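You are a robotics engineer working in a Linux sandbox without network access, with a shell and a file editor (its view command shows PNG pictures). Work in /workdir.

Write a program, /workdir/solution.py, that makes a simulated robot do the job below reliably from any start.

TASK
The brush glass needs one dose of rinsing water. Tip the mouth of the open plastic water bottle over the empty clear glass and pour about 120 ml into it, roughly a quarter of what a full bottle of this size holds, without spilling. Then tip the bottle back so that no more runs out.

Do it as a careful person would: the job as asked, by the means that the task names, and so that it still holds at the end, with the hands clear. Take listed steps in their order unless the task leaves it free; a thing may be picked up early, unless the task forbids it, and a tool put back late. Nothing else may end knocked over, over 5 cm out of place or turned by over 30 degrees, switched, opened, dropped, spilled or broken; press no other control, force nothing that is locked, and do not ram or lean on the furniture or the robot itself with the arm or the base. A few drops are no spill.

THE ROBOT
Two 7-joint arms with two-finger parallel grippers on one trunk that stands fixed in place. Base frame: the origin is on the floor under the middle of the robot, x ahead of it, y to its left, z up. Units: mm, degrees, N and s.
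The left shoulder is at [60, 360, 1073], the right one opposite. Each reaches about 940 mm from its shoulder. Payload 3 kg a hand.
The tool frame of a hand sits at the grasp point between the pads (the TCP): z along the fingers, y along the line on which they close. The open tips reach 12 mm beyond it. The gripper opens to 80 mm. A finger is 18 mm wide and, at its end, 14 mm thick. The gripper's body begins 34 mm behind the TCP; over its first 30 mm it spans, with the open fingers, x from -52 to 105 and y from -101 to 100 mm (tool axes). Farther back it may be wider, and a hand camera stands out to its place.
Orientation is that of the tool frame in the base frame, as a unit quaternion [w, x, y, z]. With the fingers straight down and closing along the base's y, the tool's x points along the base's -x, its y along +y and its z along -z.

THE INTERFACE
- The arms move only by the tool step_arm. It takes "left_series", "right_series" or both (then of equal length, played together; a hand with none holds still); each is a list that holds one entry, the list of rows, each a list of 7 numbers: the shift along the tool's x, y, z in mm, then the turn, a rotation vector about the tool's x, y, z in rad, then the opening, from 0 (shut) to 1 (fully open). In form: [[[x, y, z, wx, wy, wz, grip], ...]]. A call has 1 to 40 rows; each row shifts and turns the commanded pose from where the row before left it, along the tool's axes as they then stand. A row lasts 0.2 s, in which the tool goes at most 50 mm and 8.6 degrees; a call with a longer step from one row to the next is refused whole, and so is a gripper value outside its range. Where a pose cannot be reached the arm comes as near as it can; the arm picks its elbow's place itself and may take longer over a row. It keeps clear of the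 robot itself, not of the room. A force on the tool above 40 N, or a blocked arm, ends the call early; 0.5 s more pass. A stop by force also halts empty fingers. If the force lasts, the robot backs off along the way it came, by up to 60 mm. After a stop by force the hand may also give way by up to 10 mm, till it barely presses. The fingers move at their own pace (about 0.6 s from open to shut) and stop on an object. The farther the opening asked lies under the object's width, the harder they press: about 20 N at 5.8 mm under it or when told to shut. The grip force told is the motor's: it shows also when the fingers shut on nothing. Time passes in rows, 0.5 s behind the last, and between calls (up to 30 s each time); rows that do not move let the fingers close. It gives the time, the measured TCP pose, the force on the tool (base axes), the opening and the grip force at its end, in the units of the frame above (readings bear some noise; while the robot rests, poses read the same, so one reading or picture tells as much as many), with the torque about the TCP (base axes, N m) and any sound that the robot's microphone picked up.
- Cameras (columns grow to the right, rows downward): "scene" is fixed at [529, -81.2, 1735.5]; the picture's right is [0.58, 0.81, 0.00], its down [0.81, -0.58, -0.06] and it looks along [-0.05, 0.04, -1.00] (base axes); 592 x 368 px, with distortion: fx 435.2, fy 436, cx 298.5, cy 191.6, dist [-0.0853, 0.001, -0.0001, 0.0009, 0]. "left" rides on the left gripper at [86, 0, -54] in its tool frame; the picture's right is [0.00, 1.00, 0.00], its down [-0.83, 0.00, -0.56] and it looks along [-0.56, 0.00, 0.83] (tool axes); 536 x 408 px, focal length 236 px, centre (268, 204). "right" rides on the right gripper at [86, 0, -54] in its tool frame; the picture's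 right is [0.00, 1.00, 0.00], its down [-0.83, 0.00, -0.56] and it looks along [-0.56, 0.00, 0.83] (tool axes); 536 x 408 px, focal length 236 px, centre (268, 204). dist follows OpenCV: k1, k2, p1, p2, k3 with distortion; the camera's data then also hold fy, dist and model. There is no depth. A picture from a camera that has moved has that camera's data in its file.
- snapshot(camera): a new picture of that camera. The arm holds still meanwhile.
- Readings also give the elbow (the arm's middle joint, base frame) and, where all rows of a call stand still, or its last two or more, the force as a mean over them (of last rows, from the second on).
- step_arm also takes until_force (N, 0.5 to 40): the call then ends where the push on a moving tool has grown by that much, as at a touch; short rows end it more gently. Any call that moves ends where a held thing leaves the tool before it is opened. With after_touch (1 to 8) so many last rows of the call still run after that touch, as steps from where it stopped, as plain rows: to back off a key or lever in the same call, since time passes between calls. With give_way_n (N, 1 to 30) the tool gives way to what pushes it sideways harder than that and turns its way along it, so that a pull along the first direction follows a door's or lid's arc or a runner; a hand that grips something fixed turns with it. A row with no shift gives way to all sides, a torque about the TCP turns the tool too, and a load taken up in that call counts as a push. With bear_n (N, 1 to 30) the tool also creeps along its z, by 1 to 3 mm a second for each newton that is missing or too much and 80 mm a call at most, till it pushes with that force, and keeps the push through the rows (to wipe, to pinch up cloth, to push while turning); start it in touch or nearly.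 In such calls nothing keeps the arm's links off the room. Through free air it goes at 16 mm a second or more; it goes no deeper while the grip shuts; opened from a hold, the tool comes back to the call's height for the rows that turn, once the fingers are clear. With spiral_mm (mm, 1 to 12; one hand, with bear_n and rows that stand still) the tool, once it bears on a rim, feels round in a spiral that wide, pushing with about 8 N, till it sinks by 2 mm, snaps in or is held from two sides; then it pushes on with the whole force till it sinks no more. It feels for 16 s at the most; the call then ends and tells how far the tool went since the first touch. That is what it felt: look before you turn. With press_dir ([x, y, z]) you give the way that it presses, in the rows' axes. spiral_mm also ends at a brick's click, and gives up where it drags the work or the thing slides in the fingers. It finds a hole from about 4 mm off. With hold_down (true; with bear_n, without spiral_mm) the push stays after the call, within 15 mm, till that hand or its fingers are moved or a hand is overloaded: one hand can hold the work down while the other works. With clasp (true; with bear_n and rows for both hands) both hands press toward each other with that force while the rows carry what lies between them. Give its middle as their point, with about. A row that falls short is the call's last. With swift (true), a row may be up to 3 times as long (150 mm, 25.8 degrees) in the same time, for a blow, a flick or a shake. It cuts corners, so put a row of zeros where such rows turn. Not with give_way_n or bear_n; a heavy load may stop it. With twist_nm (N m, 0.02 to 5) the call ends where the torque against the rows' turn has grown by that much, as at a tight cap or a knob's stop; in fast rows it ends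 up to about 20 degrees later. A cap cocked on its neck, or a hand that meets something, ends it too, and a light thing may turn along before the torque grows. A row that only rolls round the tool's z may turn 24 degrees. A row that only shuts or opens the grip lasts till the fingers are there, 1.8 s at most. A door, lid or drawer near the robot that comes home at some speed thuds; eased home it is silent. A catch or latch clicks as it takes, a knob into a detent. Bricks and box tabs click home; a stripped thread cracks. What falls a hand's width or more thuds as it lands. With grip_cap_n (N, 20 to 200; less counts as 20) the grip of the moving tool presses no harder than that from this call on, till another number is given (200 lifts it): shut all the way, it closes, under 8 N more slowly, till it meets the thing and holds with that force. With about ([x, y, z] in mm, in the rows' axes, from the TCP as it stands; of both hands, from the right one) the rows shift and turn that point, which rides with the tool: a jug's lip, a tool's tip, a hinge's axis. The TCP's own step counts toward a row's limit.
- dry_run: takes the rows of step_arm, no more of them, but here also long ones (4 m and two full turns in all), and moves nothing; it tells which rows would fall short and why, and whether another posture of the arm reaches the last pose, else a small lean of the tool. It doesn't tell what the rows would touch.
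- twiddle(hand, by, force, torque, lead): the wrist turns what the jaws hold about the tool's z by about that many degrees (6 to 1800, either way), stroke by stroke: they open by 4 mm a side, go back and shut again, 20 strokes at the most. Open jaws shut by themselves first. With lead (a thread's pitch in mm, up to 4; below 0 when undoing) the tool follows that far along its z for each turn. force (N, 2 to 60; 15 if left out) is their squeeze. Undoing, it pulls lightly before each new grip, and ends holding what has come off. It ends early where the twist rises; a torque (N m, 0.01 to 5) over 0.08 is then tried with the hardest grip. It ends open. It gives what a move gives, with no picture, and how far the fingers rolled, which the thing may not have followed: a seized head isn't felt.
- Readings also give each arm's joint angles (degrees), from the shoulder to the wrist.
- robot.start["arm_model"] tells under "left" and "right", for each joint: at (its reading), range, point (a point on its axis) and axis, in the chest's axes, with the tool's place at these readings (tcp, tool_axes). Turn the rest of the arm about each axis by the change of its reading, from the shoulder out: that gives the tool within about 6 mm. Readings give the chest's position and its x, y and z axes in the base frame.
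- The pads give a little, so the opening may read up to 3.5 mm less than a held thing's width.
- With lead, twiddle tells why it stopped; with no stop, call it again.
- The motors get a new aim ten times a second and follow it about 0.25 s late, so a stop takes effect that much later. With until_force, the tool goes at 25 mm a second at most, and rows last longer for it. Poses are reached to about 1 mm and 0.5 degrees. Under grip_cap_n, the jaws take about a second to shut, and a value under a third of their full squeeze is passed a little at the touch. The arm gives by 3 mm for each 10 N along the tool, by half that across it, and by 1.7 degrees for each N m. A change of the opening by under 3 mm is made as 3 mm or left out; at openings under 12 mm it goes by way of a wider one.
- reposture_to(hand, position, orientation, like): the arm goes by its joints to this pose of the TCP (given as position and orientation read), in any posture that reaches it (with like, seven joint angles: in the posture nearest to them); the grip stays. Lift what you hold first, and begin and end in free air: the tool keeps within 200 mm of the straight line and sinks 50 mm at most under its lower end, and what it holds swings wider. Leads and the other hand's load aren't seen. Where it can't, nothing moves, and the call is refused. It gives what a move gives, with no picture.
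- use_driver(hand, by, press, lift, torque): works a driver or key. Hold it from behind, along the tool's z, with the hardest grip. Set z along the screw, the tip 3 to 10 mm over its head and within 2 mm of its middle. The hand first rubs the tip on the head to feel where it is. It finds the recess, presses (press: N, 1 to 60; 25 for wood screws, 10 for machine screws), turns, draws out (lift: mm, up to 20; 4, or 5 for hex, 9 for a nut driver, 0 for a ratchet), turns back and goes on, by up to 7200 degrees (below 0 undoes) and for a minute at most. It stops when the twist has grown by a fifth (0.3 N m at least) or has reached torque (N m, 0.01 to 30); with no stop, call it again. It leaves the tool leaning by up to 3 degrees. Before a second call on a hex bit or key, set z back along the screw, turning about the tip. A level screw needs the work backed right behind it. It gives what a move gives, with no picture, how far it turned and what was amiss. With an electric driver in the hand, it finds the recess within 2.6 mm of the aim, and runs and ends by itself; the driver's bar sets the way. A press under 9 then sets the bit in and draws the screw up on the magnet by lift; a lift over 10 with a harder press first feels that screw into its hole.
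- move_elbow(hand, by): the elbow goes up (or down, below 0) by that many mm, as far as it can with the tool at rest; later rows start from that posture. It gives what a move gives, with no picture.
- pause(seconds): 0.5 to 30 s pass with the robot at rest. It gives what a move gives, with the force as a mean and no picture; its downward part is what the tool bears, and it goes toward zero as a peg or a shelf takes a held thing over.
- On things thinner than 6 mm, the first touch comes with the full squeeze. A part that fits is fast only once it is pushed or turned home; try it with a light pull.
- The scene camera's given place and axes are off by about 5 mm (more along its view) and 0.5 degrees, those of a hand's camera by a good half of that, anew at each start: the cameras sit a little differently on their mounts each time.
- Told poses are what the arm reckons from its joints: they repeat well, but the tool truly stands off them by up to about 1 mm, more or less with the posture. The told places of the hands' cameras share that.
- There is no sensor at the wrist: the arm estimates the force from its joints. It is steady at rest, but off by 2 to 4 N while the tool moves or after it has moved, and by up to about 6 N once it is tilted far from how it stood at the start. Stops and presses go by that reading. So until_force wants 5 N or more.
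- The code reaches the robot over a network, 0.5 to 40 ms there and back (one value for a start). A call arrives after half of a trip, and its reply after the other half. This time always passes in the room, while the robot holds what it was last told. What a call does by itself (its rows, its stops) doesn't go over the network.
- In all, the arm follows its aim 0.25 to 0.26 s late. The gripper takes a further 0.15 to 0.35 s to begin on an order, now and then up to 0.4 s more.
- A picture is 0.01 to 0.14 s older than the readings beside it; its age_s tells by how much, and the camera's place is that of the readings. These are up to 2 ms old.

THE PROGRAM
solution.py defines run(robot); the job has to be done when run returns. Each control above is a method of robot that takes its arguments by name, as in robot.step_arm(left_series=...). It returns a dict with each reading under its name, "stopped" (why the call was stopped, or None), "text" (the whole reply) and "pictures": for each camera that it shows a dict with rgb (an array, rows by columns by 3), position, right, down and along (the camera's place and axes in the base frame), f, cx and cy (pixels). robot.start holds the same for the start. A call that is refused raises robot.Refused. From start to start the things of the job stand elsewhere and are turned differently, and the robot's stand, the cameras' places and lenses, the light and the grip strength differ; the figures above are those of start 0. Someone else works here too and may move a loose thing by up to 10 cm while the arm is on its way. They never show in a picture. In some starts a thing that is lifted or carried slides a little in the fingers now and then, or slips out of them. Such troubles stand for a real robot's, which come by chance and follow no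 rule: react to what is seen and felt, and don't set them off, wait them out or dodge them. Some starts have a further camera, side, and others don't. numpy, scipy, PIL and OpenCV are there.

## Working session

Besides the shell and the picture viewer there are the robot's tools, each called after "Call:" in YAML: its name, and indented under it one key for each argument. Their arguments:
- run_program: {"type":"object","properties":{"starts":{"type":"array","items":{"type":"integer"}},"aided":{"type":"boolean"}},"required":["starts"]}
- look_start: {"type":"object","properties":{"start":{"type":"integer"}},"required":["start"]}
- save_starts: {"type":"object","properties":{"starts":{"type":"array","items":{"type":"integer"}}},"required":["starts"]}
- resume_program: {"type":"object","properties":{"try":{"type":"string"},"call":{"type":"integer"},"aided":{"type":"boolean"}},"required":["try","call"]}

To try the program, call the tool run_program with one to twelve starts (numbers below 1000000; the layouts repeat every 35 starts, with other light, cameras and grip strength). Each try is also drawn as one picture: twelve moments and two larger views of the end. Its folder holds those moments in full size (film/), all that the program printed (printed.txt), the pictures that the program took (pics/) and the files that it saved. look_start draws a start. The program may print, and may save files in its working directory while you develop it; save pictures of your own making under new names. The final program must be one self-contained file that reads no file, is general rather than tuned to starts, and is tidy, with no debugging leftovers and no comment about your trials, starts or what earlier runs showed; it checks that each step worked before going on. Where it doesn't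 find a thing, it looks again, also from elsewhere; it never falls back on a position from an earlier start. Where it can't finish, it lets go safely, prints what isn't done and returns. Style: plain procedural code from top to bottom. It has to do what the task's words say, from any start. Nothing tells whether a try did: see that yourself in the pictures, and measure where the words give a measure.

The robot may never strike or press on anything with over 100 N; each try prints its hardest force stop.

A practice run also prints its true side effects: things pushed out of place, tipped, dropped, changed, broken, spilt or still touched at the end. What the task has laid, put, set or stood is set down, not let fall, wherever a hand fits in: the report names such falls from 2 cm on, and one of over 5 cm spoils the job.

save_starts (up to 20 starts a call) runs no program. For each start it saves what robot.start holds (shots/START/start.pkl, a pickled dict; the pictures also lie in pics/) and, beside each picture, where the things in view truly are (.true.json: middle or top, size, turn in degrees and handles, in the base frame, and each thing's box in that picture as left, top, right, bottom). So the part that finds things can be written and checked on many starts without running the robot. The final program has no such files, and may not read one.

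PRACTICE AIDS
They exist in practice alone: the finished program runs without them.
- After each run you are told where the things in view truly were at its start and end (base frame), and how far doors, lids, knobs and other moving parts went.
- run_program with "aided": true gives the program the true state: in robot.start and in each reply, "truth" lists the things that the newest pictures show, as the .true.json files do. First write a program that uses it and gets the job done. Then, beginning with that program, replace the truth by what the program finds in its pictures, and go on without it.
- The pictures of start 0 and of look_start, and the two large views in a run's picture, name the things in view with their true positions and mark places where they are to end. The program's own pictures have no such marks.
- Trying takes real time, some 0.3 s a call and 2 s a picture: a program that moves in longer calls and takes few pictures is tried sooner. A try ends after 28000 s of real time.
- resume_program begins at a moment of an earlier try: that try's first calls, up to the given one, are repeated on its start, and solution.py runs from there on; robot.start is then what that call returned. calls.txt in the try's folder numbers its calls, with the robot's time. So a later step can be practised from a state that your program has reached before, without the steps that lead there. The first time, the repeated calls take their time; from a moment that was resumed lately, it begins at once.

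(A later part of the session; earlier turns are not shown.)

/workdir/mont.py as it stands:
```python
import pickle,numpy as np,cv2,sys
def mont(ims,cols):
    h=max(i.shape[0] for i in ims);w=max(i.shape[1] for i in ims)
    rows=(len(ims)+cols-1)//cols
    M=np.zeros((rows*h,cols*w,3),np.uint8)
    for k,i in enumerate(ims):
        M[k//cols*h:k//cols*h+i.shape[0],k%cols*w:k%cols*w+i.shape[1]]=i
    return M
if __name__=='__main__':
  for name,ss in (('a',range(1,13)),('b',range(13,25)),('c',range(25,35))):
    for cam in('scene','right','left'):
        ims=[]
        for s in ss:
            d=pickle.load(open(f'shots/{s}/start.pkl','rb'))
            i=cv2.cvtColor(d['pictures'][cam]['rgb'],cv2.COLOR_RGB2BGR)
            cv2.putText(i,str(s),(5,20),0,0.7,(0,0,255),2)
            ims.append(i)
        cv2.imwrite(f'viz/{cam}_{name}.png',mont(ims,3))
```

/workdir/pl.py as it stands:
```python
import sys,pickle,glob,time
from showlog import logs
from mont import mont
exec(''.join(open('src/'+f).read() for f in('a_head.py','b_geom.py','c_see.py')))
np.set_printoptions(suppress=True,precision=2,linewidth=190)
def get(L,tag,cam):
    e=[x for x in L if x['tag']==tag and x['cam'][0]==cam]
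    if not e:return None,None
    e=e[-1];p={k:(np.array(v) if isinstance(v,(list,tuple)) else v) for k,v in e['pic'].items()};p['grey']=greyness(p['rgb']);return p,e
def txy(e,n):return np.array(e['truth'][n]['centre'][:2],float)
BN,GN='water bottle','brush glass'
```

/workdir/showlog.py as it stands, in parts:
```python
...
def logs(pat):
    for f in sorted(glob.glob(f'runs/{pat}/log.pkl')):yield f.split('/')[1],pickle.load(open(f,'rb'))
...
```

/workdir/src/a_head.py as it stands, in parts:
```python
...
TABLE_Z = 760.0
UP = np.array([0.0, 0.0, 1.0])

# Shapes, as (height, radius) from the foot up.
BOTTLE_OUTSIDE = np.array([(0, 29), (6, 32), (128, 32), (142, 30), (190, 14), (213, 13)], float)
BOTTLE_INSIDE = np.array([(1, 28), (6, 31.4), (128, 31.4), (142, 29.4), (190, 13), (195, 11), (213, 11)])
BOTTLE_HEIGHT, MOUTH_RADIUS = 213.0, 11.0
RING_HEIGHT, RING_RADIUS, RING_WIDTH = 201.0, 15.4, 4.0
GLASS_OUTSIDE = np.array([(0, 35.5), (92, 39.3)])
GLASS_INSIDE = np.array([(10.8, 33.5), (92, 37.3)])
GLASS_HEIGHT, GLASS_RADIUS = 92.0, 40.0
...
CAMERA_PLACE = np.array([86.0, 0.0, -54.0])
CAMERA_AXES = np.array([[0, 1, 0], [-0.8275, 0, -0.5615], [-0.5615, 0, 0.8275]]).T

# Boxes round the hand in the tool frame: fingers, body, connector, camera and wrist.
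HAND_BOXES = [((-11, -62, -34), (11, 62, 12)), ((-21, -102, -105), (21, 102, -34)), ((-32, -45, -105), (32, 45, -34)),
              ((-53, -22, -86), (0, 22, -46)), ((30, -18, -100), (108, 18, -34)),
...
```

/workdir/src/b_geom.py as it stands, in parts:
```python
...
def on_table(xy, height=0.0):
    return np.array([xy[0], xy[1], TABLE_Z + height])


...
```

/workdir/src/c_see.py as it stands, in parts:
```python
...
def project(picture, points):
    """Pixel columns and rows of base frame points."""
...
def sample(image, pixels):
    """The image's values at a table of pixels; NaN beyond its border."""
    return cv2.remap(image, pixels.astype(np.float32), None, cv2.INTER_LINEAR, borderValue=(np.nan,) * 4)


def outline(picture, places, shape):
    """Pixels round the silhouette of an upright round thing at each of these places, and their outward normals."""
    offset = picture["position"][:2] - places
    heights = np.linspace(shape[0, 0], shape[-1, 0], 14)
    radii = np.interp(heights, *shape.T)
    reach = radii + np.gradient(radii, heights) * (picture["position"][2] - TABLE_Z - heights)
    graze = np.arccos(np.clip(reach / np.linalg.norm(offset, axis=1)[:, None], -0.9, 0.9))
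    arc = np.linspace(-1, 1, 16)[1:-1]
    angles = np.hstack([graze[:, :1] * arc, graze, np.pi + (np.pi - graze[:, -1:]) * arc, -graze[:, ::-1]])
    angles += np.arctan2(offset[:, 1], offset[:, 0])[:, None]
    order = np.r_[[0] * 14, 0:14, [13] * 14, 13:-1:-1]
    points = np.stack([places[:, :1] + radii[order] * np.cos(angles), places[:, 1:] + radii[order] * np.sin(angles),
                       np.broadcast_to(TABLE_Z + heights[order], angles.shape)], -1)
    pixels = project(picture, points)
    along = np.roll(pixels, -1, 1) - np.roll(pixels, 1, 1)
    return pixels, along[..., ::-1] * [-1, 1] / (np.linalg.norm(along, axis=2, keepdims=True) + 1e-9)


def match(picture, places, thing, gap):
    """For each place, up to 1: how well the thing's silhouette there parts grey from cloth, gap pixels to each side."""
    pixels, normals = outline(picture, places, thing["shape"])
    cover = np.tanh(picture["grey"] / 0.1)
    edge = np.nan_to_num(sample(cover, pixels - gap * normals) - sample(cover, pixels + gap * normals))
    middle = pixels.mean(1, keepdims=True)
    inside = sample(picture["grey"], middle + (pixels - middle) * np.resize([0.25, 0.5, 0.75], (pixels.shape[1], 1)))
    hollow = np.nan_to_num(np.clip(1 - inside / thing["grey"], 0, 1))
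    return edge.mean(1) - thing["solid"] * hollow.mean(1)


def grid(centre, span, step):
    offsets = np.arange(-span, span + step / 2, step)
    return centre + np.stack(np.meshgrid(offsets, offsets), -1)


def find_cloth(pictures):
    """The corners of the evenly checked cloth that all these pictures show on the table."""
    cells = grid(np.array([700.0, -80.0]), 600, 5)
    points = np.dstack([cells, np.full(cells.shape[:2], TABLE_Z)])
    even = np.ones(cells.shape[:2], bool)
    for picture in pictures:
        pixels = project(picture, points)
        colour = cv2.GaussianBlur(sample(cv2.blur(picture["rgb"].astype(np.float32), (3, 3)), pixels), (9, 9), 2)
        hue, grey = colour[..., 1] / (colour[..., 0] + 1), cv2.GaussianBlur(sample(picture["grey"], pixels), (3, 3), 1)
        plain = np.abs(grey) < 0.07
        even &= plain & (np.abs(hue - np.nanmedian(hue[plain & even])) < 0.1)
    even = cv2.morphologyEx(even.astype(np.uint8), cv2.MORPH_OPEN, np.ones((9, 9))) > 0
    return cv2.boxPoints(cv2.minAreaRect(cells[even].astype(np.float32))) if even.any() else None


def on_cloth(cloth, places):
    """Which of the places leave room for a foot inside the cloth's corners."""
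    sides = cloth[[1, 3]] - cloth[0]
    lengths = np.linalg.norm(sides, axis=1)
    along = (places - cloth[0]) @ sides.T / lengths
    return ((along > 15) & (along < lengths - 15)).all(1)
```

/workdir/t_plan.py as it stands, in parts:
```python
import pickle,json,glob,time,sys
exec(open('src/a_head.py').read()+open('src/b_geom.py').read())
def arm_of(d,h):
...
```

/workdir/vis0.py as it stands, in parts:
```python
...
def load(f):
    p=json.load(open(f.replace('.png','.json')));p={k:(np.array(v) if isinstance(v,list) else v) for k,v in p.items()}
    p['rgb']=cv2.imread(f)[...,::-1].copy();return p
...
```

View /workdir/viz/s.png

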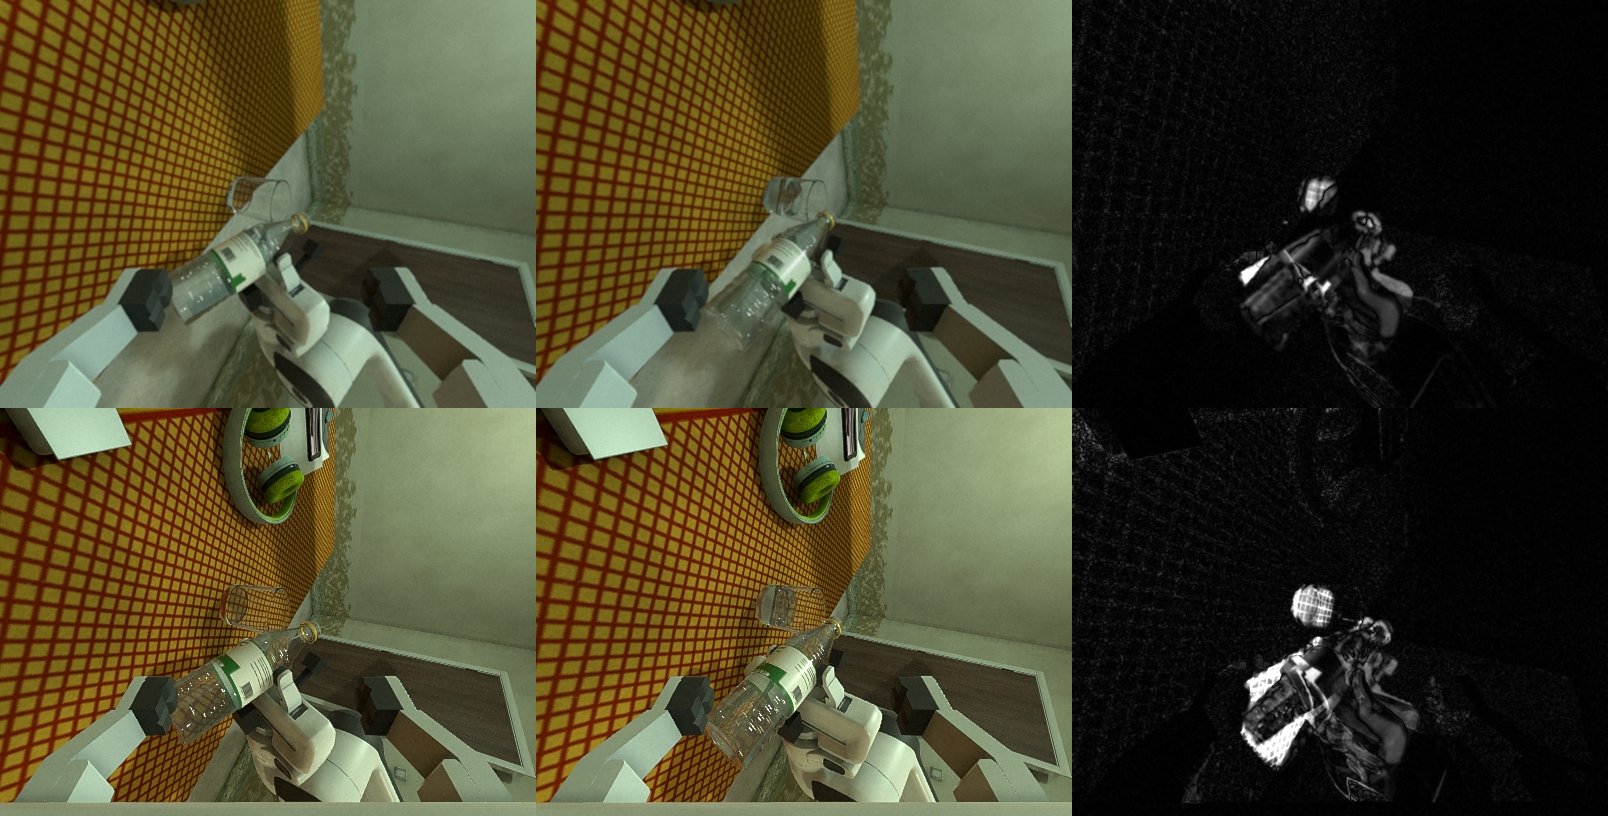

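```bash
cd /workdir && python3 - <<'E'
s=open('src/c_see.py').read()
head=s[:s.index('def outline')]
outline=s[s.index('def outline'):s.index('def match')]
new='''def grid(centre, span, step):
    """Points step apart, up to span from centre along each axis, as rows."""
    axes = [np.arange(-reach, reach + step / 2, step) for reach in np.broadcast_to(span, len(centre))]
    return centre + np.stack(np.meshgrid(*axes), -1).reshape(-1, len(centre))


def normals(pixels):
    along = np.gradient(pixels, axis=1)
    return along[..., ::-1] * [-1, 1] / (np.linalg.norm(along, axis=2, keepdims=True) + 1e-9)


def contrast(image, pixels, outward):
    """For each row of pixels, by how much the image is higher just inside them than just outside."""
    return np.nan_to_num(sample(image, pixels - outward) - sample(image, pixels + outward)).mean(1)


def circles(picture, places, heights, radii, angles):
    """Pixels of points round upright axes at these places; angle 0 is the side away from the camera."""
    away = places - picture["position"][:2]
    angles = np.radians(angles) + np.arctan2(away[:, 1:], away[:, :1])
    points = places[:, :1] + radii * np.cos(angles), places[:, 1:] + radii * np.sin(angles), TABLE_Z + heights
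    return project(picture, np.stack(np.broadcast_arrays(*points), -1))


def silhouette(picture, places, shape):
    """Pixels round an upright round thing at each of these places."""
    heights = np.linspace(shape[0, 0], shape[-1, 0], 14)
    radii = np.interp(heights, *shape.T)
    reach = radii + np.gradient(radii, heights) * (picture["position"][2] - TABLE_Z - heights)
    distances = np.linalg.norm(places - picture["position"][:2], axis=1, keepdims=True)
    graze = np.degrees(np.arccos(np.clip(-reach / (distances + 1), -0.9, 0.9)))
    arc = np.linspace(-1, 1, 16)[1:-1]
    angles = np.hstack([180 + (180 - graze[:, :1]) * arc, -graze, graze[:, -1:] * arc, graze[:, ::-1]])
    order = np.r_[[0] * 14, 0:14, [13] * 14, 13:-1:-1]
    return circles(picture, places, heights[order], radii[order], angles)


def core_greyness(picture, places, name):
    """Greyness at points that the thing surely covers: its label, or the thick foot of the glass."""
    height = 85.0 if name == "bottle" else 8.0
    radii = np.resize([27.0, 18.0, 27.0, 9.0], 24)
    return sample(picture["grey"], circles(picture, places, height, radii, np.arange(0, 360, 15)))


def shape_score(picture, places, name):
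    """For each place, up to 1: how well the thing's silhouette there parts grey from cloth."""
    pixels = silhouette(picture, places, BOTTLE_BODY if name == "bottle" else GLASS_OUTSIDE)
    score = contrast(np.tanh(picture["grey"] / 0.1), pixels, 2.5 * normals(pixels))
    core = core_greyness(picture, places, name)
    amiss = 1 - core / 0.2 if name == "bottle" else np.maximum(1 - core / 0.08, (core - 0.4) / 0.15)
    return score - 0.5 * np.nan_to_num(np.clip(amiss, 0, 1)).mean(1)


def line_score(picture, places):
    """For each place: how dark the lines are that a glass there shows at its rim and round its floor."""
    light = np.log(cv2.GaussianBlur(picture["rgb"][..., 0].astype(np.float32), (0, 0), 0.7) + 10)
    score = 0
    for height, radius, span in ((GLASS_HEIGHT - 0.5, 38.3, 177), (9.3, 33.0, 80)):
        pixels = circles(picture, places, height, radius, np.linspace(-span, span, span // 3))
        aside = 2 * normals(pixels)
        dark = (sample(light, pixels + aside) + sample(light, pixels - aside)) / 2 - sample(light, pixels)
        score = score + np.nan_to_num(np.clip(dark, -0.3, 0.3)).mean(1)
    return score


def fit(pictures, guess, name):
    """The thing's place near guess, each picture fitted by itself, and how well the pictures show it there."""
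    fits, scores, weights = [], [], []
    for picture in pictures:
        best = guess
        for span, step in ((15, 1.5), (1.5, 0.5)):
            places = grid(best, span, step)
            score = shape_score(picture, places, name)
            if name == "glass":
                score = 0.6 * score + 2 * line_score(picture, places)
            best = places[np.argmax(score)]
        fits.append(best)
        scores.append(max(score.max(), 0.01))
        weights.append((scores[-1] / np.linalg.norm(on_table(best) - picture["position"])) ** 4)
    return np.average(fits, 0, weights), sum(scores)


def search(pictures, places, name):
    """The best fit among these places, and how well the pictures show the thing there."""
    score = sum(np.maximum(shape_score(picture, places, name), -0.2) for picture in pictures)
    fits = []
    for _ in range(5):
        peak = places[np.argmax(score)]
        fits.append(fit(pictures, peak, name))
        score[np.linalg.norm(places - peak, axis=1) < 30] = -np.inf
    return max(fits, key=lambda found: found[1])


def find_cloth(pictures):
    """The corners of the evenly checked cloth that all these pictures show on the table, or None."""
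    cells = grid(WORK_MIDDLE, 600, 5).reshape(241, 241, 2)
    even = np.ones((241, 241), bool)
    for picture in pictures:
        pixels = project(picture, np.dstack([cells, np.full(even.shape, TABLE_Z)]))
        colour = cv2.GaussianBlur(sample(cv2.blur(picture["rgb"].astype(np.float32), (3, 3)), pixels), (9, 9), 2)
        hue = colour[..., 1] / (colour[..., 0] + 1)
        even &= np.isfinite(hue) & (np.abs(cv2.GaussianBlur(sample(picture["grey"], pixels), (3, 3), 1)) < 0.07)
        if even.any():
            even &= np.abs(hue - np.median(hue[even])) < 0.1
    even = cv2.morphologyEx(even.astype(np.uint8), cv2.MORPH_OPEN, np.ones((9, 9))) > 0
    return cv2.boxPoints(cv2.minAreaRect(cells[even].astype(np.float32))) if even.sum() > 4000 else None


def cloth_margin(cloth, places):
    """How far inside the cloth's edges each of the places lies."""
    sides = cloth[[1, 3]] - cloth[0]
    lengths = np.linalg.norm(sides, axis=1)
    along = (places - cloth[0]) @ sides.T / lengths
    return np.minimum(along, lengths - along).min(-1)


def hand_view(picture, seat):
    """A hand camera's picture with the camera's data in the tool frame."""
    right, down, along = CAMERA_AXES.T
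    return dict(picture, position=CAMERA_PLACE + seat, right=right, down=down, along=along)


def camera_seat(pictures):
    """How far a hand camera sits off its nominal place, from where it shows the open fingers meet their dark pads."""
    light = sum(np.log(cv2.GaussianBlur(picture["rgb"][..., 1].astype(np.float32), (0, 0), 0.8) + 10)
                for picture in pictures)
    view, seat = hand_view(pictures[0], 0), np.zeros(3)
    edge = np.vstack([PAD_EDGE[1] + (end - PAD_EDGE[1]) * np.linspace(0.1, 0.85, 10)[:, None] for end in PAD_EDGE[::2]])
    edge = np.vstack([edge, edge * [1, -1, 1]])
    outward = np.sign(edge) * [0, 0.6, 0]
    for span, step, darkness in ((9, 0.6, 1.6), (0.9, 0.1, 1)):
        seats = grid(seat, span, step)
        finger, pad = (sample(light, project(view, edge + side - seats[:, None])) for side in (outward, -outward))
        seat = seats[np.argmax((finger - darkness * pad).mean(1))]
    return seat


def find_ring(view, guess, span):
    """The middle of the yellow ring on the bottle's neck in the tool frame, within span of guess, or None."""
    red, green, blue = cv2.split(cv2.GaussianBlur(view["rgb"].astype(np.float32), (0, 0), 0.8))
    yellow = np.clip(((np.minimum(red, 1.1 * green) - blue) / (red + 15) - 0.3) / 0.35, 0, 1)
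    arc, rise = np.linspace(-0.8, 0.8, 8), np.linspace(-0.6, 0.6, 6)
    heights = RING_WIDTH / 2 * np.r_[[-1] * 8, rise, [1] * 8, -rise]
    outward = np.repeat([[0, 1], [1, 0], [0, -1], [-1, 0]], [8, 6, 8, 6], 0)
    ring, scale = guess, view["f"] / (guess[2] - view["position"][2])
    for span, step, gap in ((span, 1.0, 1.3 * scale), ((1.2, 1.2, 4), 0.3, 0.5 * scale), ((0.3, 0.3, 1), 0.1, 2.5)):
        rings = grid(ring, span, step)
        back = view["position"] - rings
        graze = np.arccos(RING_RADIUS / np.linalg.norm(back[:, 1:], axis=1, keepdims=True))
        angles = np.arctan2(back[:, 2:], back[:, 1:2]) + graze * np.r_[arc, [1] * 6, -arc, [-1] * 6]
        band = np.stack(np.broadcast_arrays(heights, RING_RADIUS * np.cos(angles), RING_RADIUS * np.sin(angles)), -1)
        score = contrast(cv2.GaussianBlur(yellow, (0, 0), gap / 2), project(view, rings[:, None] + band), gap * outward)
        ring = rings[np.argmax(score - 0.006 * np.linalg.norm((rings - guess)[:, 1:], axis=1))]
    return ring if score.max() > 0.33 else None


def bottle_level(view, ring):
    """The height over the held bottle's foot at which the far edge of the water shows, and how clearly."""
    levels = np.arange(LABEL_TOP - 5, 186, 0.25)[:, None]
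    radii, angles = np.interp(levels, *BOTTLE_INSIDE.T), np.radians(np.linspace(25, 155, 40))
    shore = np.stack(np.broadcast_arrays(levels - RING_HEIGHT, radii * np.cos(angles), radii * np.sin(angles)), -1)
    pixels = project(view, ring + shore)
    score = contrast(np.clip(view["grey"], 0, 0.4), pixels, 3 * normals(pixels))
    return levels[np.argmax(score), 0], score.max()


def glass_level(picture, empty, glass):
    """The height of the water in the glass, from the far edge of what has changed since it was empty, or None."""
    tints = [cv2.GaussianBlur(rgb.astype(np.float32), (0, 0), 0.8) + 4 for rgb in (picture["rgb"], empty["rgb"])]
    now, before = (tint / tint.sum(2, keepdims=True) for tint in tints)
    change = np.linalg.norm(now - before, axis=2)
    levels = np.arange(GLASS_INSIDE[0, 0] + 1, 85, 0.25)[:, None]
    pixels = circles(picture, glass[None], levels, np.interp(levels, *GLASS_INSIDE.T), np.linspace(-62, 62, 40))
    outward = normals(pixels)
    faint, strong = (contrast(np.minimum(change, cap) / cap, pixels, 1.5 * outward) for cap in (0.04, 0.2))
    rough = levels[np.argmax(faint), 0]
    strong[np.abs(levels[:, 0] - rough + 2) > 3] = -np.inf
    return levels[np.argmax(strong), 0] if faint.max() > 0.2 else None


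'''
open('src/c_see.py','w').write(head+new)
s=open('src/a_head.py').read()
s=s.replace("BOTTLE_HEIGHT, MOUTH_RADIUS = 213.0, 11.0","BOTTLE_BODY = np.array([(0, 29), (6, 32), (128, 32), (140, 30.3)])\nBOTTLE_HEIGHT, MOUTH_RADIUS, LABEL_TOP = 213.0, 11.0, 113.0")
s=s.replace("UP = np.array([0.0, 0.0, 1.0])\n","UP = np.array([0.0, 0.0, 1.0])\nWORK_MIDDLE, REACH = np.array([700.0, -80.0]), 1020.0\n")
s=s.replace("\n# Boxes round","\n# The line in the tool frame along which an open finger meets its pad.\nPAD_EDGE = np.array([(9.5, 50, 9.5), (9.2, 50, -5), (-10, 50, -4.6)])\n\n# Boxes round")
open('src/a_head.py','w').write(s)
E
cat > ds.py <<'E'
from pl import *
from vis0 import load
import os
def build(pat):
    out=[]
    for name,L in logs(pat):
        S={h:camera_seat([load(f'runs/{name}/pics/000_{h}.png'),get(L,'survey',h[0])[0]]) for h in('left','right')};P={}
        for e in L:
            p,_=get([e],e['tag'],e['cam'][0])
            if e['cam'] in S:p['position']=p['position']+e['pose'][e['cam']][1]@S[e['cam']]
            p['e']={k:v for k,v in e.items() if k!='pic'};P[e['tag'],e['cam'][0]]=p
        out.append((name[9:],P,txy(L[2],BN),txy(L[2],GN),S))
    return out
if not os.path.exists('viz/ds.pkl'):pickle.dump(build('00[567]*'),open('viz/ds.pkl','wb'))
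DATA=pickle.load(open('viz/ds.pkl','rb'))
E
cat > t_all.py <<'E'
from ds import *
for name,P,B,G,S in DATA:
    ps=[P['survey',c] for c in 'lrs'];t=time.time();cl=find_cloth(ps[:2]);Q=grid(WORK_MIDDLE,600,6);Q=Q[(cloth_margin(cl,Q)>15)&(np.linalg.norm(Q-[60,-360],axis=1)<REACH)]
    b,sb=search(ps,Q,'bottle');Q2=Q[np.linalg.norm(Q-b,axis=1)>75];g,sg=search(ps,Q2,'glass');t=time.time()-t
    b2,sb2=search(ps,Q[np.linalg.norm(Q-B,axis=1)>50],'bottle');g2,sg2=search(ps,Q2[np.linalg.norm(Q2-G,axis=1)>50],'glass')
    print(name.ljust(6),'%.1fs'%t,(b-B).round(),'%.2f / %.2f'%(sb,sb2),(b2-G).round(),'|',(g-G).round(),'%.2f / %.2f'%(sg,sg2),(g2-B).round(),'margin',cloth_margin(cl,np.array([B,G])).round())
E
python3 t_all.py
```

```text
0      1.2s [-4. -5.] 1.72 / 0.90 [-68. 481.] | [-1. -1.] 2.12 / 0.90 [ 97. 426.] margin [18. 94.]
15     1.3s [-4. -2.] 1.95 / 0.71 [ 8. 20.] | [-1. -4.] 1.65 / 0.77 [ 352. -455.] margin [100.  14.]
2      0.8s [-7.  1.] 1.69 / 0.53 [ 2. -9.] | [-1. -2.] 2.23 / 0.56 [-69. 330.] margin [217. 131.]
4      0.8s [-12.   1.] 2.02 / 0.77 [-45.  -8.] | [-4.  0.] 1.97 / 0.83 [-206.  441.] margin [220. 112.]
11     0.9s [-6. -1.] 1.68 / 0.54 [-199.   -7.] | [-1. -2.] 2.25 / 0.62 [-54. 446.] margin [107. 219.]
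13     1.1s [-4. -3.] 2.01 / 0.75 [-264.  568.] | [ 1. -3.] 1.77 / 0.86 [-36. 301.] margin [218. 173.]
17     1.1s [-0.  1.] 1.72 / 0.38 [-317.  638.] | [ 1. -1.] 2.30 / 0.51 [-20. 510.] margin [ 49. 165.]
22     1.1s [-1. -1.] 1.09 / 0.69 [-211.  696.] | [-5. -4.] 2.04 / 0.59 [290. 216.] margin [64. 49.]
26     1.3s [ 1. -1.] 1.52 / 0.56 [-16. 522.] | [-2.  1.] 2.30 / 0.55 [217. 323.] margin [22. 34.]
29     1.1s [-3. -1.] 1.91 / 1.03 [-265.  655.] | [-3. -2.] 2.22 / 1.01 [139. 361.] margin [ 38. 107.]
3      1.0s [-9.  4.] 1.77 / 0.63 [-212.  649.] | [-0. -2.] 2.11 / 0.73 [73.  9.] margin [194.  59.]
32     1.0s [-6. -3.] 1.62 / 0.53 [-248.  456.] | [0. 2.] 1.62 / 0.57 [-126.  491.] margin [139. 245.]
6      0.9s [-0.  3.] 1.81 / 1.05 [-212.  605.] | [-2. -1.] 1.86 / 1.04 [ 62. 168.] margin [133. 113.]
7      0.9s [-4.  1.] 2.16 / 0.82 [-59. 407.] | [-3. -0.] 2.54 / 0.68 [ 86. 387.] margin [ 58. 139.]
8      0.7s [-3.  3.] 1.83 / 0.76 [-170.  421.] | [ 2. -1.] 2.35 / 0.64 [ 34. 201.] margin [179. 206.]
9      1.3s [-5.  1.] 1.89 / 0.60 [-4. -9.] | [-2. -0.] 1.92 / 0.44 [ 36. 246.] margin [197.  88.]
1031   1.4s [-2. -1.] 1.79 / 0.66 [-139.  571.] | [-2. -1.] 2.44 / 0.69 [-50. 351.] margin [194.  86.]
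115    1.1s [-9.  4.] 2.21 / 0.70 [-6.  0.] | [-4. -2.] 1.99 / 0.64 [ 143. -175.] margin [114.  97.]
123456 0.8s [-8.  3.] 1.93 / 0.95 [-0.  2.] | [ 0. -0.] 2.02 / 0.77 [-47. 445.] margin [105. 216.]
20021  1.0s [-9.  2.] 1.88 / 0.70 [-217.  507.] | [-1. -3.] 2.13 / 0.74 [-121.  370.] margin [211. 182.]
257    1.0s [-2. -1.] 2.05 / 0.70 [-124.  399.] | [-2. -1.] 1.86 / 0.73 [ 49. 224.] margin [191. 197.]
300018 1.0s [1. 2.] 1.81 / 0.85 [-348.  269.] | [ 1. -3.] 1.34 / 0.52 [163. 342.] margin [56. 85.]
40     0.9s [-6.  1.] 1.89 / 0.58 [-230.  456.] | [-1. -3.] 2.25 / 0.76 [ 222. -146.] margin [223. 232.]
5004   0.9s [-3.  1.] 2.01 / 1.03 [-317.  550.] | [ 4. -4.] 1.91 / 1.09 [ 55. 221.] margin [185. 215.]
654321 0.8s [-9.  3.] 1.86 / 0.84 [-217.  621.] | [-4.  0.] 2.12 / 0.72 [-65. 321.] margin [204. 100.]
77777  0.8s [-2.  2.] 2.00 / 0.88 [-4. -2.] | [-1.  0.] 2.33 / 0.45 [ 56. 415.] margin [ 58. 137.]
```

```bash
cd /workdir && ls && cat src/a_head.py src/b_geom.py
```

```text
crops.py
ds.py
feat0.py
kin.py
lib0.py
mont.py
pics
pl.py
runs
shots
show.py
showlog.py
solution.py
src
start0
summ.py
t_all.py
t_avg.py
t_cloth.py
t_det.py
t_gl.py
t_gl2.py
t_gl3.py
t_gl4.py
t_gl5.py
t_gl6.py
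t_gl7.py
t_grey.py
t_grey2.py
t_lev.py
t_mount.py
t_pad.py
t_pad2.py
t_pad3.py
t_plan.py
t_plan2.py
t_ring.py
t_ring2.py
t_ring3.py
t_ringv.py
vis0.py
viz
"""Pour one dose of water from the open bottle into the brush glass.

The right hand takes the bottle from the side and tips it over the glass. The
tilt is worked out from the bottle's shape and its fill; the left hand's camera
watches the level in the glass and corrects it. Lengths are in mm, angles in
degrees and volumes in ml, all in the base frame unless noted.
"""
import cv2
import numpy as np
from scipy.spatial import cKDTree
from scipy.spatial.transform import Rotation

DOSE = 120.0
TABLE_Z = 760.0
UP = np.array([0.0, 0.0, 1.0])
WORK_MIDDLE, REACH = np.array([700.0, -80.0]), 1020.0

# Shapes, as (height, radius) from the foot up.
BOTTLE_OUTSIDE = np.array([(0, 29), (6, 32), (128, 32), (142, 30), (190, 14), (213, 13)], float)
BOTTLE_INSIDE = np.array([(1, 28), (6, 31.4), (128, 31.4), (142, 29.4), (190, 13), (195, 11), (213, 11)])
BOTTLE_BODY = np.array([(0, 29), (6, 32), (128, 32), (140, 30.3)])
BOTTLE_HEIGHT, MOUTH_RADIUS, LABEL_TOP = 213.0, 11.0, 113.0
RING_HEIGHT, RING_RADIUS, RING_WIDTH = 201.0, 15.4, 4.0
GLASS_OUTSIDE = np.array([(0, 35.5), (92, 39.3)])
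GLASS_INSIDE = np.array([(10.8, 33.5), (92, 37.3)])
GLASS_HEIGHT, GLASS_RADIUS = 92.0, 40.0

GRIP_HEIGHTS = 118.0, 122.0     # of the TCP over the bottle's foot; the higher one passes over the glass
GRIP_SHORT = 4.0        # the TCP stays this far before the bottle's axis, which keeps the palm off it
GRIP_FORCE = 40.0
FAR_BACK, NEAR_BACK, LOOK_HEIGHT = 140.0, 55.0, 165.0
SAFE_Z = TABLE_Z + 320.0
OVER_TILT = 66.0
ENOUGH_ROOM = 10.0

# The hand camera in the tool frame: its place, and its right, down and along axes as columns.
CAMERA_PLACE = np.array([86.0, 0.0, -54.0])
CAMERA_AXES = np.array([[0, 1, 0], [-0.8275, 0, -0.5615], [-0.5615, 0, 0.8275]]).T

# The line in the tool frame along which an open finger meets its pad.
PAD_EDGE = np.array([(9.5, 50, 9.5), (9.2, 50, -5), (-10, 50, -4.6)])

# Boxes round the hand in the tool frame: fingers, body, connector, camera and wrist.
HAND_BOXES = [((-11, -62, -34), (11, 62, 12)), ((-21, -102, -105), (21, 102, -34)), ((-32, -45, -105), (32, 45, -34)),
              ((-53, -22, -86), (0, 22, -46)), ((30, -18, -100), (108, 18, -34)),
              ((-50, -50, -270), (50, 50, -105)), ((-35, -88, -145), (35, 0, -105))]
HAND_POINTS = np.vstack([np.stack(np.meshgrid(*[np.linspace(a, b, int((b - a) / 22) + 2)
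                                                for a, b in zip(*box)]), -1).reshape(-1, 3)
                         for box in HAND_BOXES])


class Unfinished(Exception):
    """The job can't go on; the text says what isn't done."""


# ---------------------------------------------------------------- geometry

def heading(angle):
    return np.array([np.cos(np.radians(angle)), np.sin(np.radians(angle)), 0.0])


def bearing(vector):
    return np.degrees(np.arctan2(vector[1], vector[0]))


def turn(axis, angle):
    cross = np.array([[0, -axis[2], axis[1]], [axis[2], 0, -axis[0]], [-axis[1], axis[0], 0]])
    return np.eye(3) + np.sin(np.radians(angle)) * cross + (1 - np.cos(np.radians(angle))) * cross @ cross


def rotation_vector(matrix):
    return Rotation.from_matrix(matrix).as_rotvec()


def on_table(xy, height=0.0):
    return np.array([xy[0], xy[1], TABLE_Z + height])


def level_hand(yaw):
    """Tool axes with level fingers that point along yaw, the camera on top."""
    return np.column_stack([UP, heading(yaw - 90), heading(yaw)])


def camera_pose(place, target, roll):
    """Tool pose that puts the camera at place, aimed at target; roll 0 has it under the hand, 90 on its left."""
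    along = (target - place) / np.linalg.norm(target - place)
    right = turn(along, roll) @ heading(bearing(along) + 90)
    axes = np.column_stack([right, np.cross(along, right), along]) @ CAMERA_AXES.T
    axes = Rotation.from_matrix(axes).as_matrix()
    return place - axes @ CAMERA_PLACE, axes


def between(poses, stride, swing):
    """Poses along straight lines through the given ones, at most stride mm and swing degrees apart."""
    steps = []
    for (p0, r0), (p1, r1) in zip(poses, poses[1:]):
        twist = rotation_vector(r0.T @ r1)
        count = int(max(np.linalg.norm(p1 - p0) / stride, np.degrees(np.linalg.norm(twist)) / swing)) + 1
        for part in np.arange(1, count + 1) / count:
            steps.append((p0 + (p1 - p0) * part, r0 @ Rotation.from_rotvec(twist * part).as_matrix()))
    return steps


def bottle_volume(level):
    """What the upright bottle holds when filled to level."""
    heights = np.linspace(BOTTLE_INSIDE[0, 0], level, 200)
    return np.pi * np.mean(np.interp(heights, *BOTTLE_INSIDE.T) ** 2) * (level - heights[0]) / 1000


def glass_volume(level):
    heights = np.linspace(GLASS_INSIDE[0, 0], level, 50)
    return np.pi * np.mean(np.interp(heights, *GLASS_INSIDE.T) ** 2) * (level - heights[0]) / 1000


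def tilt_that_keeps(volume):
    """The tilt at which the bottle keeps just this volume under its lip."""
    tilts = np.arange(30.0, 101.0)
    heights = np.arange(BOTTLE_INSIDE[0, 0] + 0.5, BOTTLE_HEIGHT)
    radii = np.interp(heights, *BOTTLE_INSIDE.T)
    shore = MOUTH_RADIUS - (BOTTLE_HEIGHT - heights) / np.tan(np.radians(tilts))[:, None]
    angle = np.arccos(np.clip(shore / radii, -1, 1))
    kept = (radii ** 2 * (angle - np.sin(angle) * np.cos(angle))).sum(1) / 1000
    return float(np.interp(volume, kept[::-1], tilts[::-1]))


# ---------------------------------------------------------------- planning

def arm_at(arm, angles):
    """TCP, tool axes, and each joint's point and axis at these joint angles."""
    rot, shift, points, axes = np.eye(3), np.zeros(3), [], []
    for point, axis, change in zip(arm["point"], arm["axis"], angles - arm["at"]):
        points.append(rot @ point + shift)
        axes.append(rot @ axis)
        step = turn(axis, change)
        shift = shift + rot @ (point - step @ point)
        rot = rot @ step
    return rot @ arm["tcp"] + shift, rot @ arm["tool_axes"].T, np.array(points), np.array(axes)


def solve_arm(arm, pose, angles):
    """Joint angles near the given ones that reach pose, or None."""
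    for _ in range(40):
        tcp, rot, points, axes = arm_at(arm, angles)
        error = np.r_[(pose[0] - tcp) / 300, rotation_vector(pose[1] @ rot.T)]
        if np.linalg.norm(error) < 2e-3:
            return angles
        jacobian = np.vstack([np.cross(axes, tcp - points).T / 300, axes.T])
        change = np.degrees(jacobian.T @ np.linalg.solve(jacobian @ jacobian.T + 1e-3 * np.eye(6), error))
        angles = np.clip(angles + change * min(1, 25 / np.abs(change).max()), *arm["range"].T)
    return None


def joint_room(arm, poses, angles):
    """Least distance of a joint from its stop, or of the elbow from stretched, along the poses."""
    room = np.inf
    for pose in poses:
        angles = solve_arm(arm, pose, angles)
        if angles is None:
            return -np.inf
        room = min(room, (angles - arm["range"][:, 0]).min(), (arm["range"][:, 1] - angles).min(), angles[3] - 30)
    return room


def placed(points, poses):
    """Where points that ride with the tool are at each of these poses."""
    return np.vstack([points @ rot.T + tcp for tcp, rot in poses])


def clearance(points, poses, glass):
    """Least distance of points that ride with the tool from the glass and the table."""
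    points = placed(points, poses)
    aside = np.linalg.norm(points[:, :2] - glass, axis=1) - GLASS_RADIUS
    heights = points[:, 2] - TABLE_Z
    return min(np.maximum(aside, heights - GLASS_HEIGHT).min(), heights.min())


def bottle_points(foot):
    """The held bottle's surface in the tool frame, with its foot at this point of that frame."""
    heights, angles = np.meshgrid(np.linspace(0, BOTTLE_HEIGHT, 15), np.radians(np.arange(0, 360, 30)))
    radii = np.interp(heights, *BOTTLE_OUTSIDE.T)
    return foot + np.stack([heights, radii * np.cos(angles), radii * np.sin(angles)], -1).reshape(-1, 3)


def approach_poses(bottle, yaw, height):
    """From high over the table down to the grip: over, far look, before the descent, near look, grip."""
    stations = ((FAR_BACK, SAFE_Z - TABLE_Z), (FAR_BACK, LOOK_HEIGHT), (NEAR_BACK, LOOK_HEIGHT),
                (NEAR_BACK, height), (0, height))
    return [(on_table(bottle, z) - heading(yaw) * (GRIP_SHORT + back), level_hand(yaw)) for back, z in stations]


def pour_pose(glass, pour, foot, tilt):
    """Tool pose with the bottle tipped by tilt toward pour["toward"].

    The bottle first leans over beside the glass, so that the hand swings down clear of it.
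    From OVER_TILT on, its lip is over the glass, as low as the hand's room over the table allows.
    """
    forward, inward = heading(pour["toward"]), heading(pour["toward"] + 90)
    rot = turn(inward, tilt) @ level_hand(pour["toward"] + 90)
    neck = BOTTLE_HEIGHT + foot[0]
    lean = np.radians(max(tilt, OVER_TILT))
    behind = neck * np.sin(lean) + MOUTH_RADIUS * np.cos(lean) + np.interp(tilt, [45, OVER_TILT], [50, 8])
    lip_above = neck * np.cos(lean) - MOUTH_RADIUS * np.sin(lean)
    tcp = on_table(glass, GLASS_HEIGHT + 26 - lip_above) - forward * behind - inward * 4 - rot @ [0, foot[1], foot[2]]
    lowest = (np.vstack([HAND_POINTS, bottle_points(foot)]) @ rot[2]).min()
    tcp[2] = max(tcp[2], TABLE_Z + np.interp(tilt, [0, 45, OVER_TILT], [pour["lift"], 20, 14]) - lowest)
    return tcp, rot


def carry_poses(start, glass, pour, foot):
    """From the lifted pose start to upright beside the glass, by way of a point farther behind it."""
    tcp, rot = pour_pose(glass, pour, foot, 0)
    return [start, (tcp - heading(pour["toward"]) * pour["detour"], rot), (tcp, rot)]


def plan_pour(arm, angles, grip, glass, foot):
    """The way to the glass and the direction of the pour that leave enough room, and that room."""
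    points = np.vstack([HAND_POINTS, bottle_points(foot)])
    outward = bearing(glass - arm["point"][0, :2])
    best = None, -np.inf
    for lift, detour in ((24, 0), (24, 60), (44, 0), (44, 60)):
        for offset in (48, 55, 62, 70, 78):
            pour = {"toward": outward - offset, "lift": lift, "detour": detour}
            way = between(carry_poses((grip[0] + UP * lift, grip[1]), glass, pour, foot), 30, 10)
            way += [pour_pose(glass, pour, foot, tilt) for tilt in range(8, 89, 10)]
            room = clearance(points, way, glass)
            if room > best[1]:
                room = min(room, joint_room(arm, way[::-2][::-1], angles))
            if room > best[1]:
                best = pour, room
            if room >= ENOUGH_ROOM:
                return best
    return best


def plan_grip(arm, bottle, glass):
    """The fingers' yaw and height, and the arm's posture over the bottle, that leave room for the whole job."""
    outward = bearing(bottle - arm["point"][0, :2])
    choices = []
    for height in GRIP_HEIGHTS:
        for offset in (30, 40, 20, 50, 10, 60, 0, 75, -10):
            way = approach_poses(bottle, outward + offset, height)
            gap = clearance(HAND_POINTS, between(way, 25, 10), glass)
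            for swivel in (35, 20, 55, 75) if gap > 3 else ():
                seed = np.array([outward - swivel, 35 + swivel / 2, swivel, 100, 125, 50, 0])
                angles = solve_arm(arm, way[-1], seed)
                if angles is not None and angles[4] > 0:
                    room = min(joint_room(arm, way[::-1], angles), gap, 20) - 0.01 * len(choices)
                    choices.append((room, {"yaw": outward + offset, "height": height}, way, angles))
    best = None, 3
    for room, grip, way, angles in sorted(choices, key=lambda choice: -choice[0])[:10]:
        if room <= best[1] or best[1] >= ENOUGH_ROOM:
            break
        room = min(room, plan_pour(arm, angles, way[-1], glass, np.array([-grip["height"], 0, GRIP_SHORT]))[1])
        if room > best[1]:
            for pose in way[::-1]:
                angles = solve_arm(arm, pose, angles)
            best = dict(grip, posture=angles), room
    return best[0]


def plan_watch(arm, angles, glass, pour, foot):
    """Poses of the left hand, high and low, from which its camera sees the glass past the bottle, and its posture."""
    points = np.vstack([HAND_POINTS, bottle_points(foot)])
    busy = cKDTree(placed(points, [pour_pose(glass, pour, foot, tilt) for tilt in range(0, 91, 15)]))
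    views = [(distance, aside) for distance in range(300, 640, 40) for aside in (44, 36, 28, 20)]
    for distance, aside in sorted(views, key=lambda view: view[0] - 10 * view[1]):
        stand = on_table(glass) - heading(pour["toward"] - aside) * distance
        for roll in (0, 45, 80):
            low = camera_pose(stand + UP * (45 + 0.58 * distance), on_table(glass, 70), roll)
            high = camera_pose(stand + UP * 420, on_table(glass, 160), roll)
            high = high[0] + UP * max(0, SAFE_Z - placed(HAND_POINTS, [high])[:, 2].min()), high[1]
            hand = placed(HAND_POINTS, [low])
            if hand[:, 2].min() < TABLE_Z + 100 or busy.query(hand)[0].min() < 55:
                continue
            posture = solve_arm(arm, high, angles)
            if posture is not None and joint_room(arm, between([high, low], 80, 20), posture) > 6:
                return {"high": high, "low": low, "posture": posture}
    return None
```

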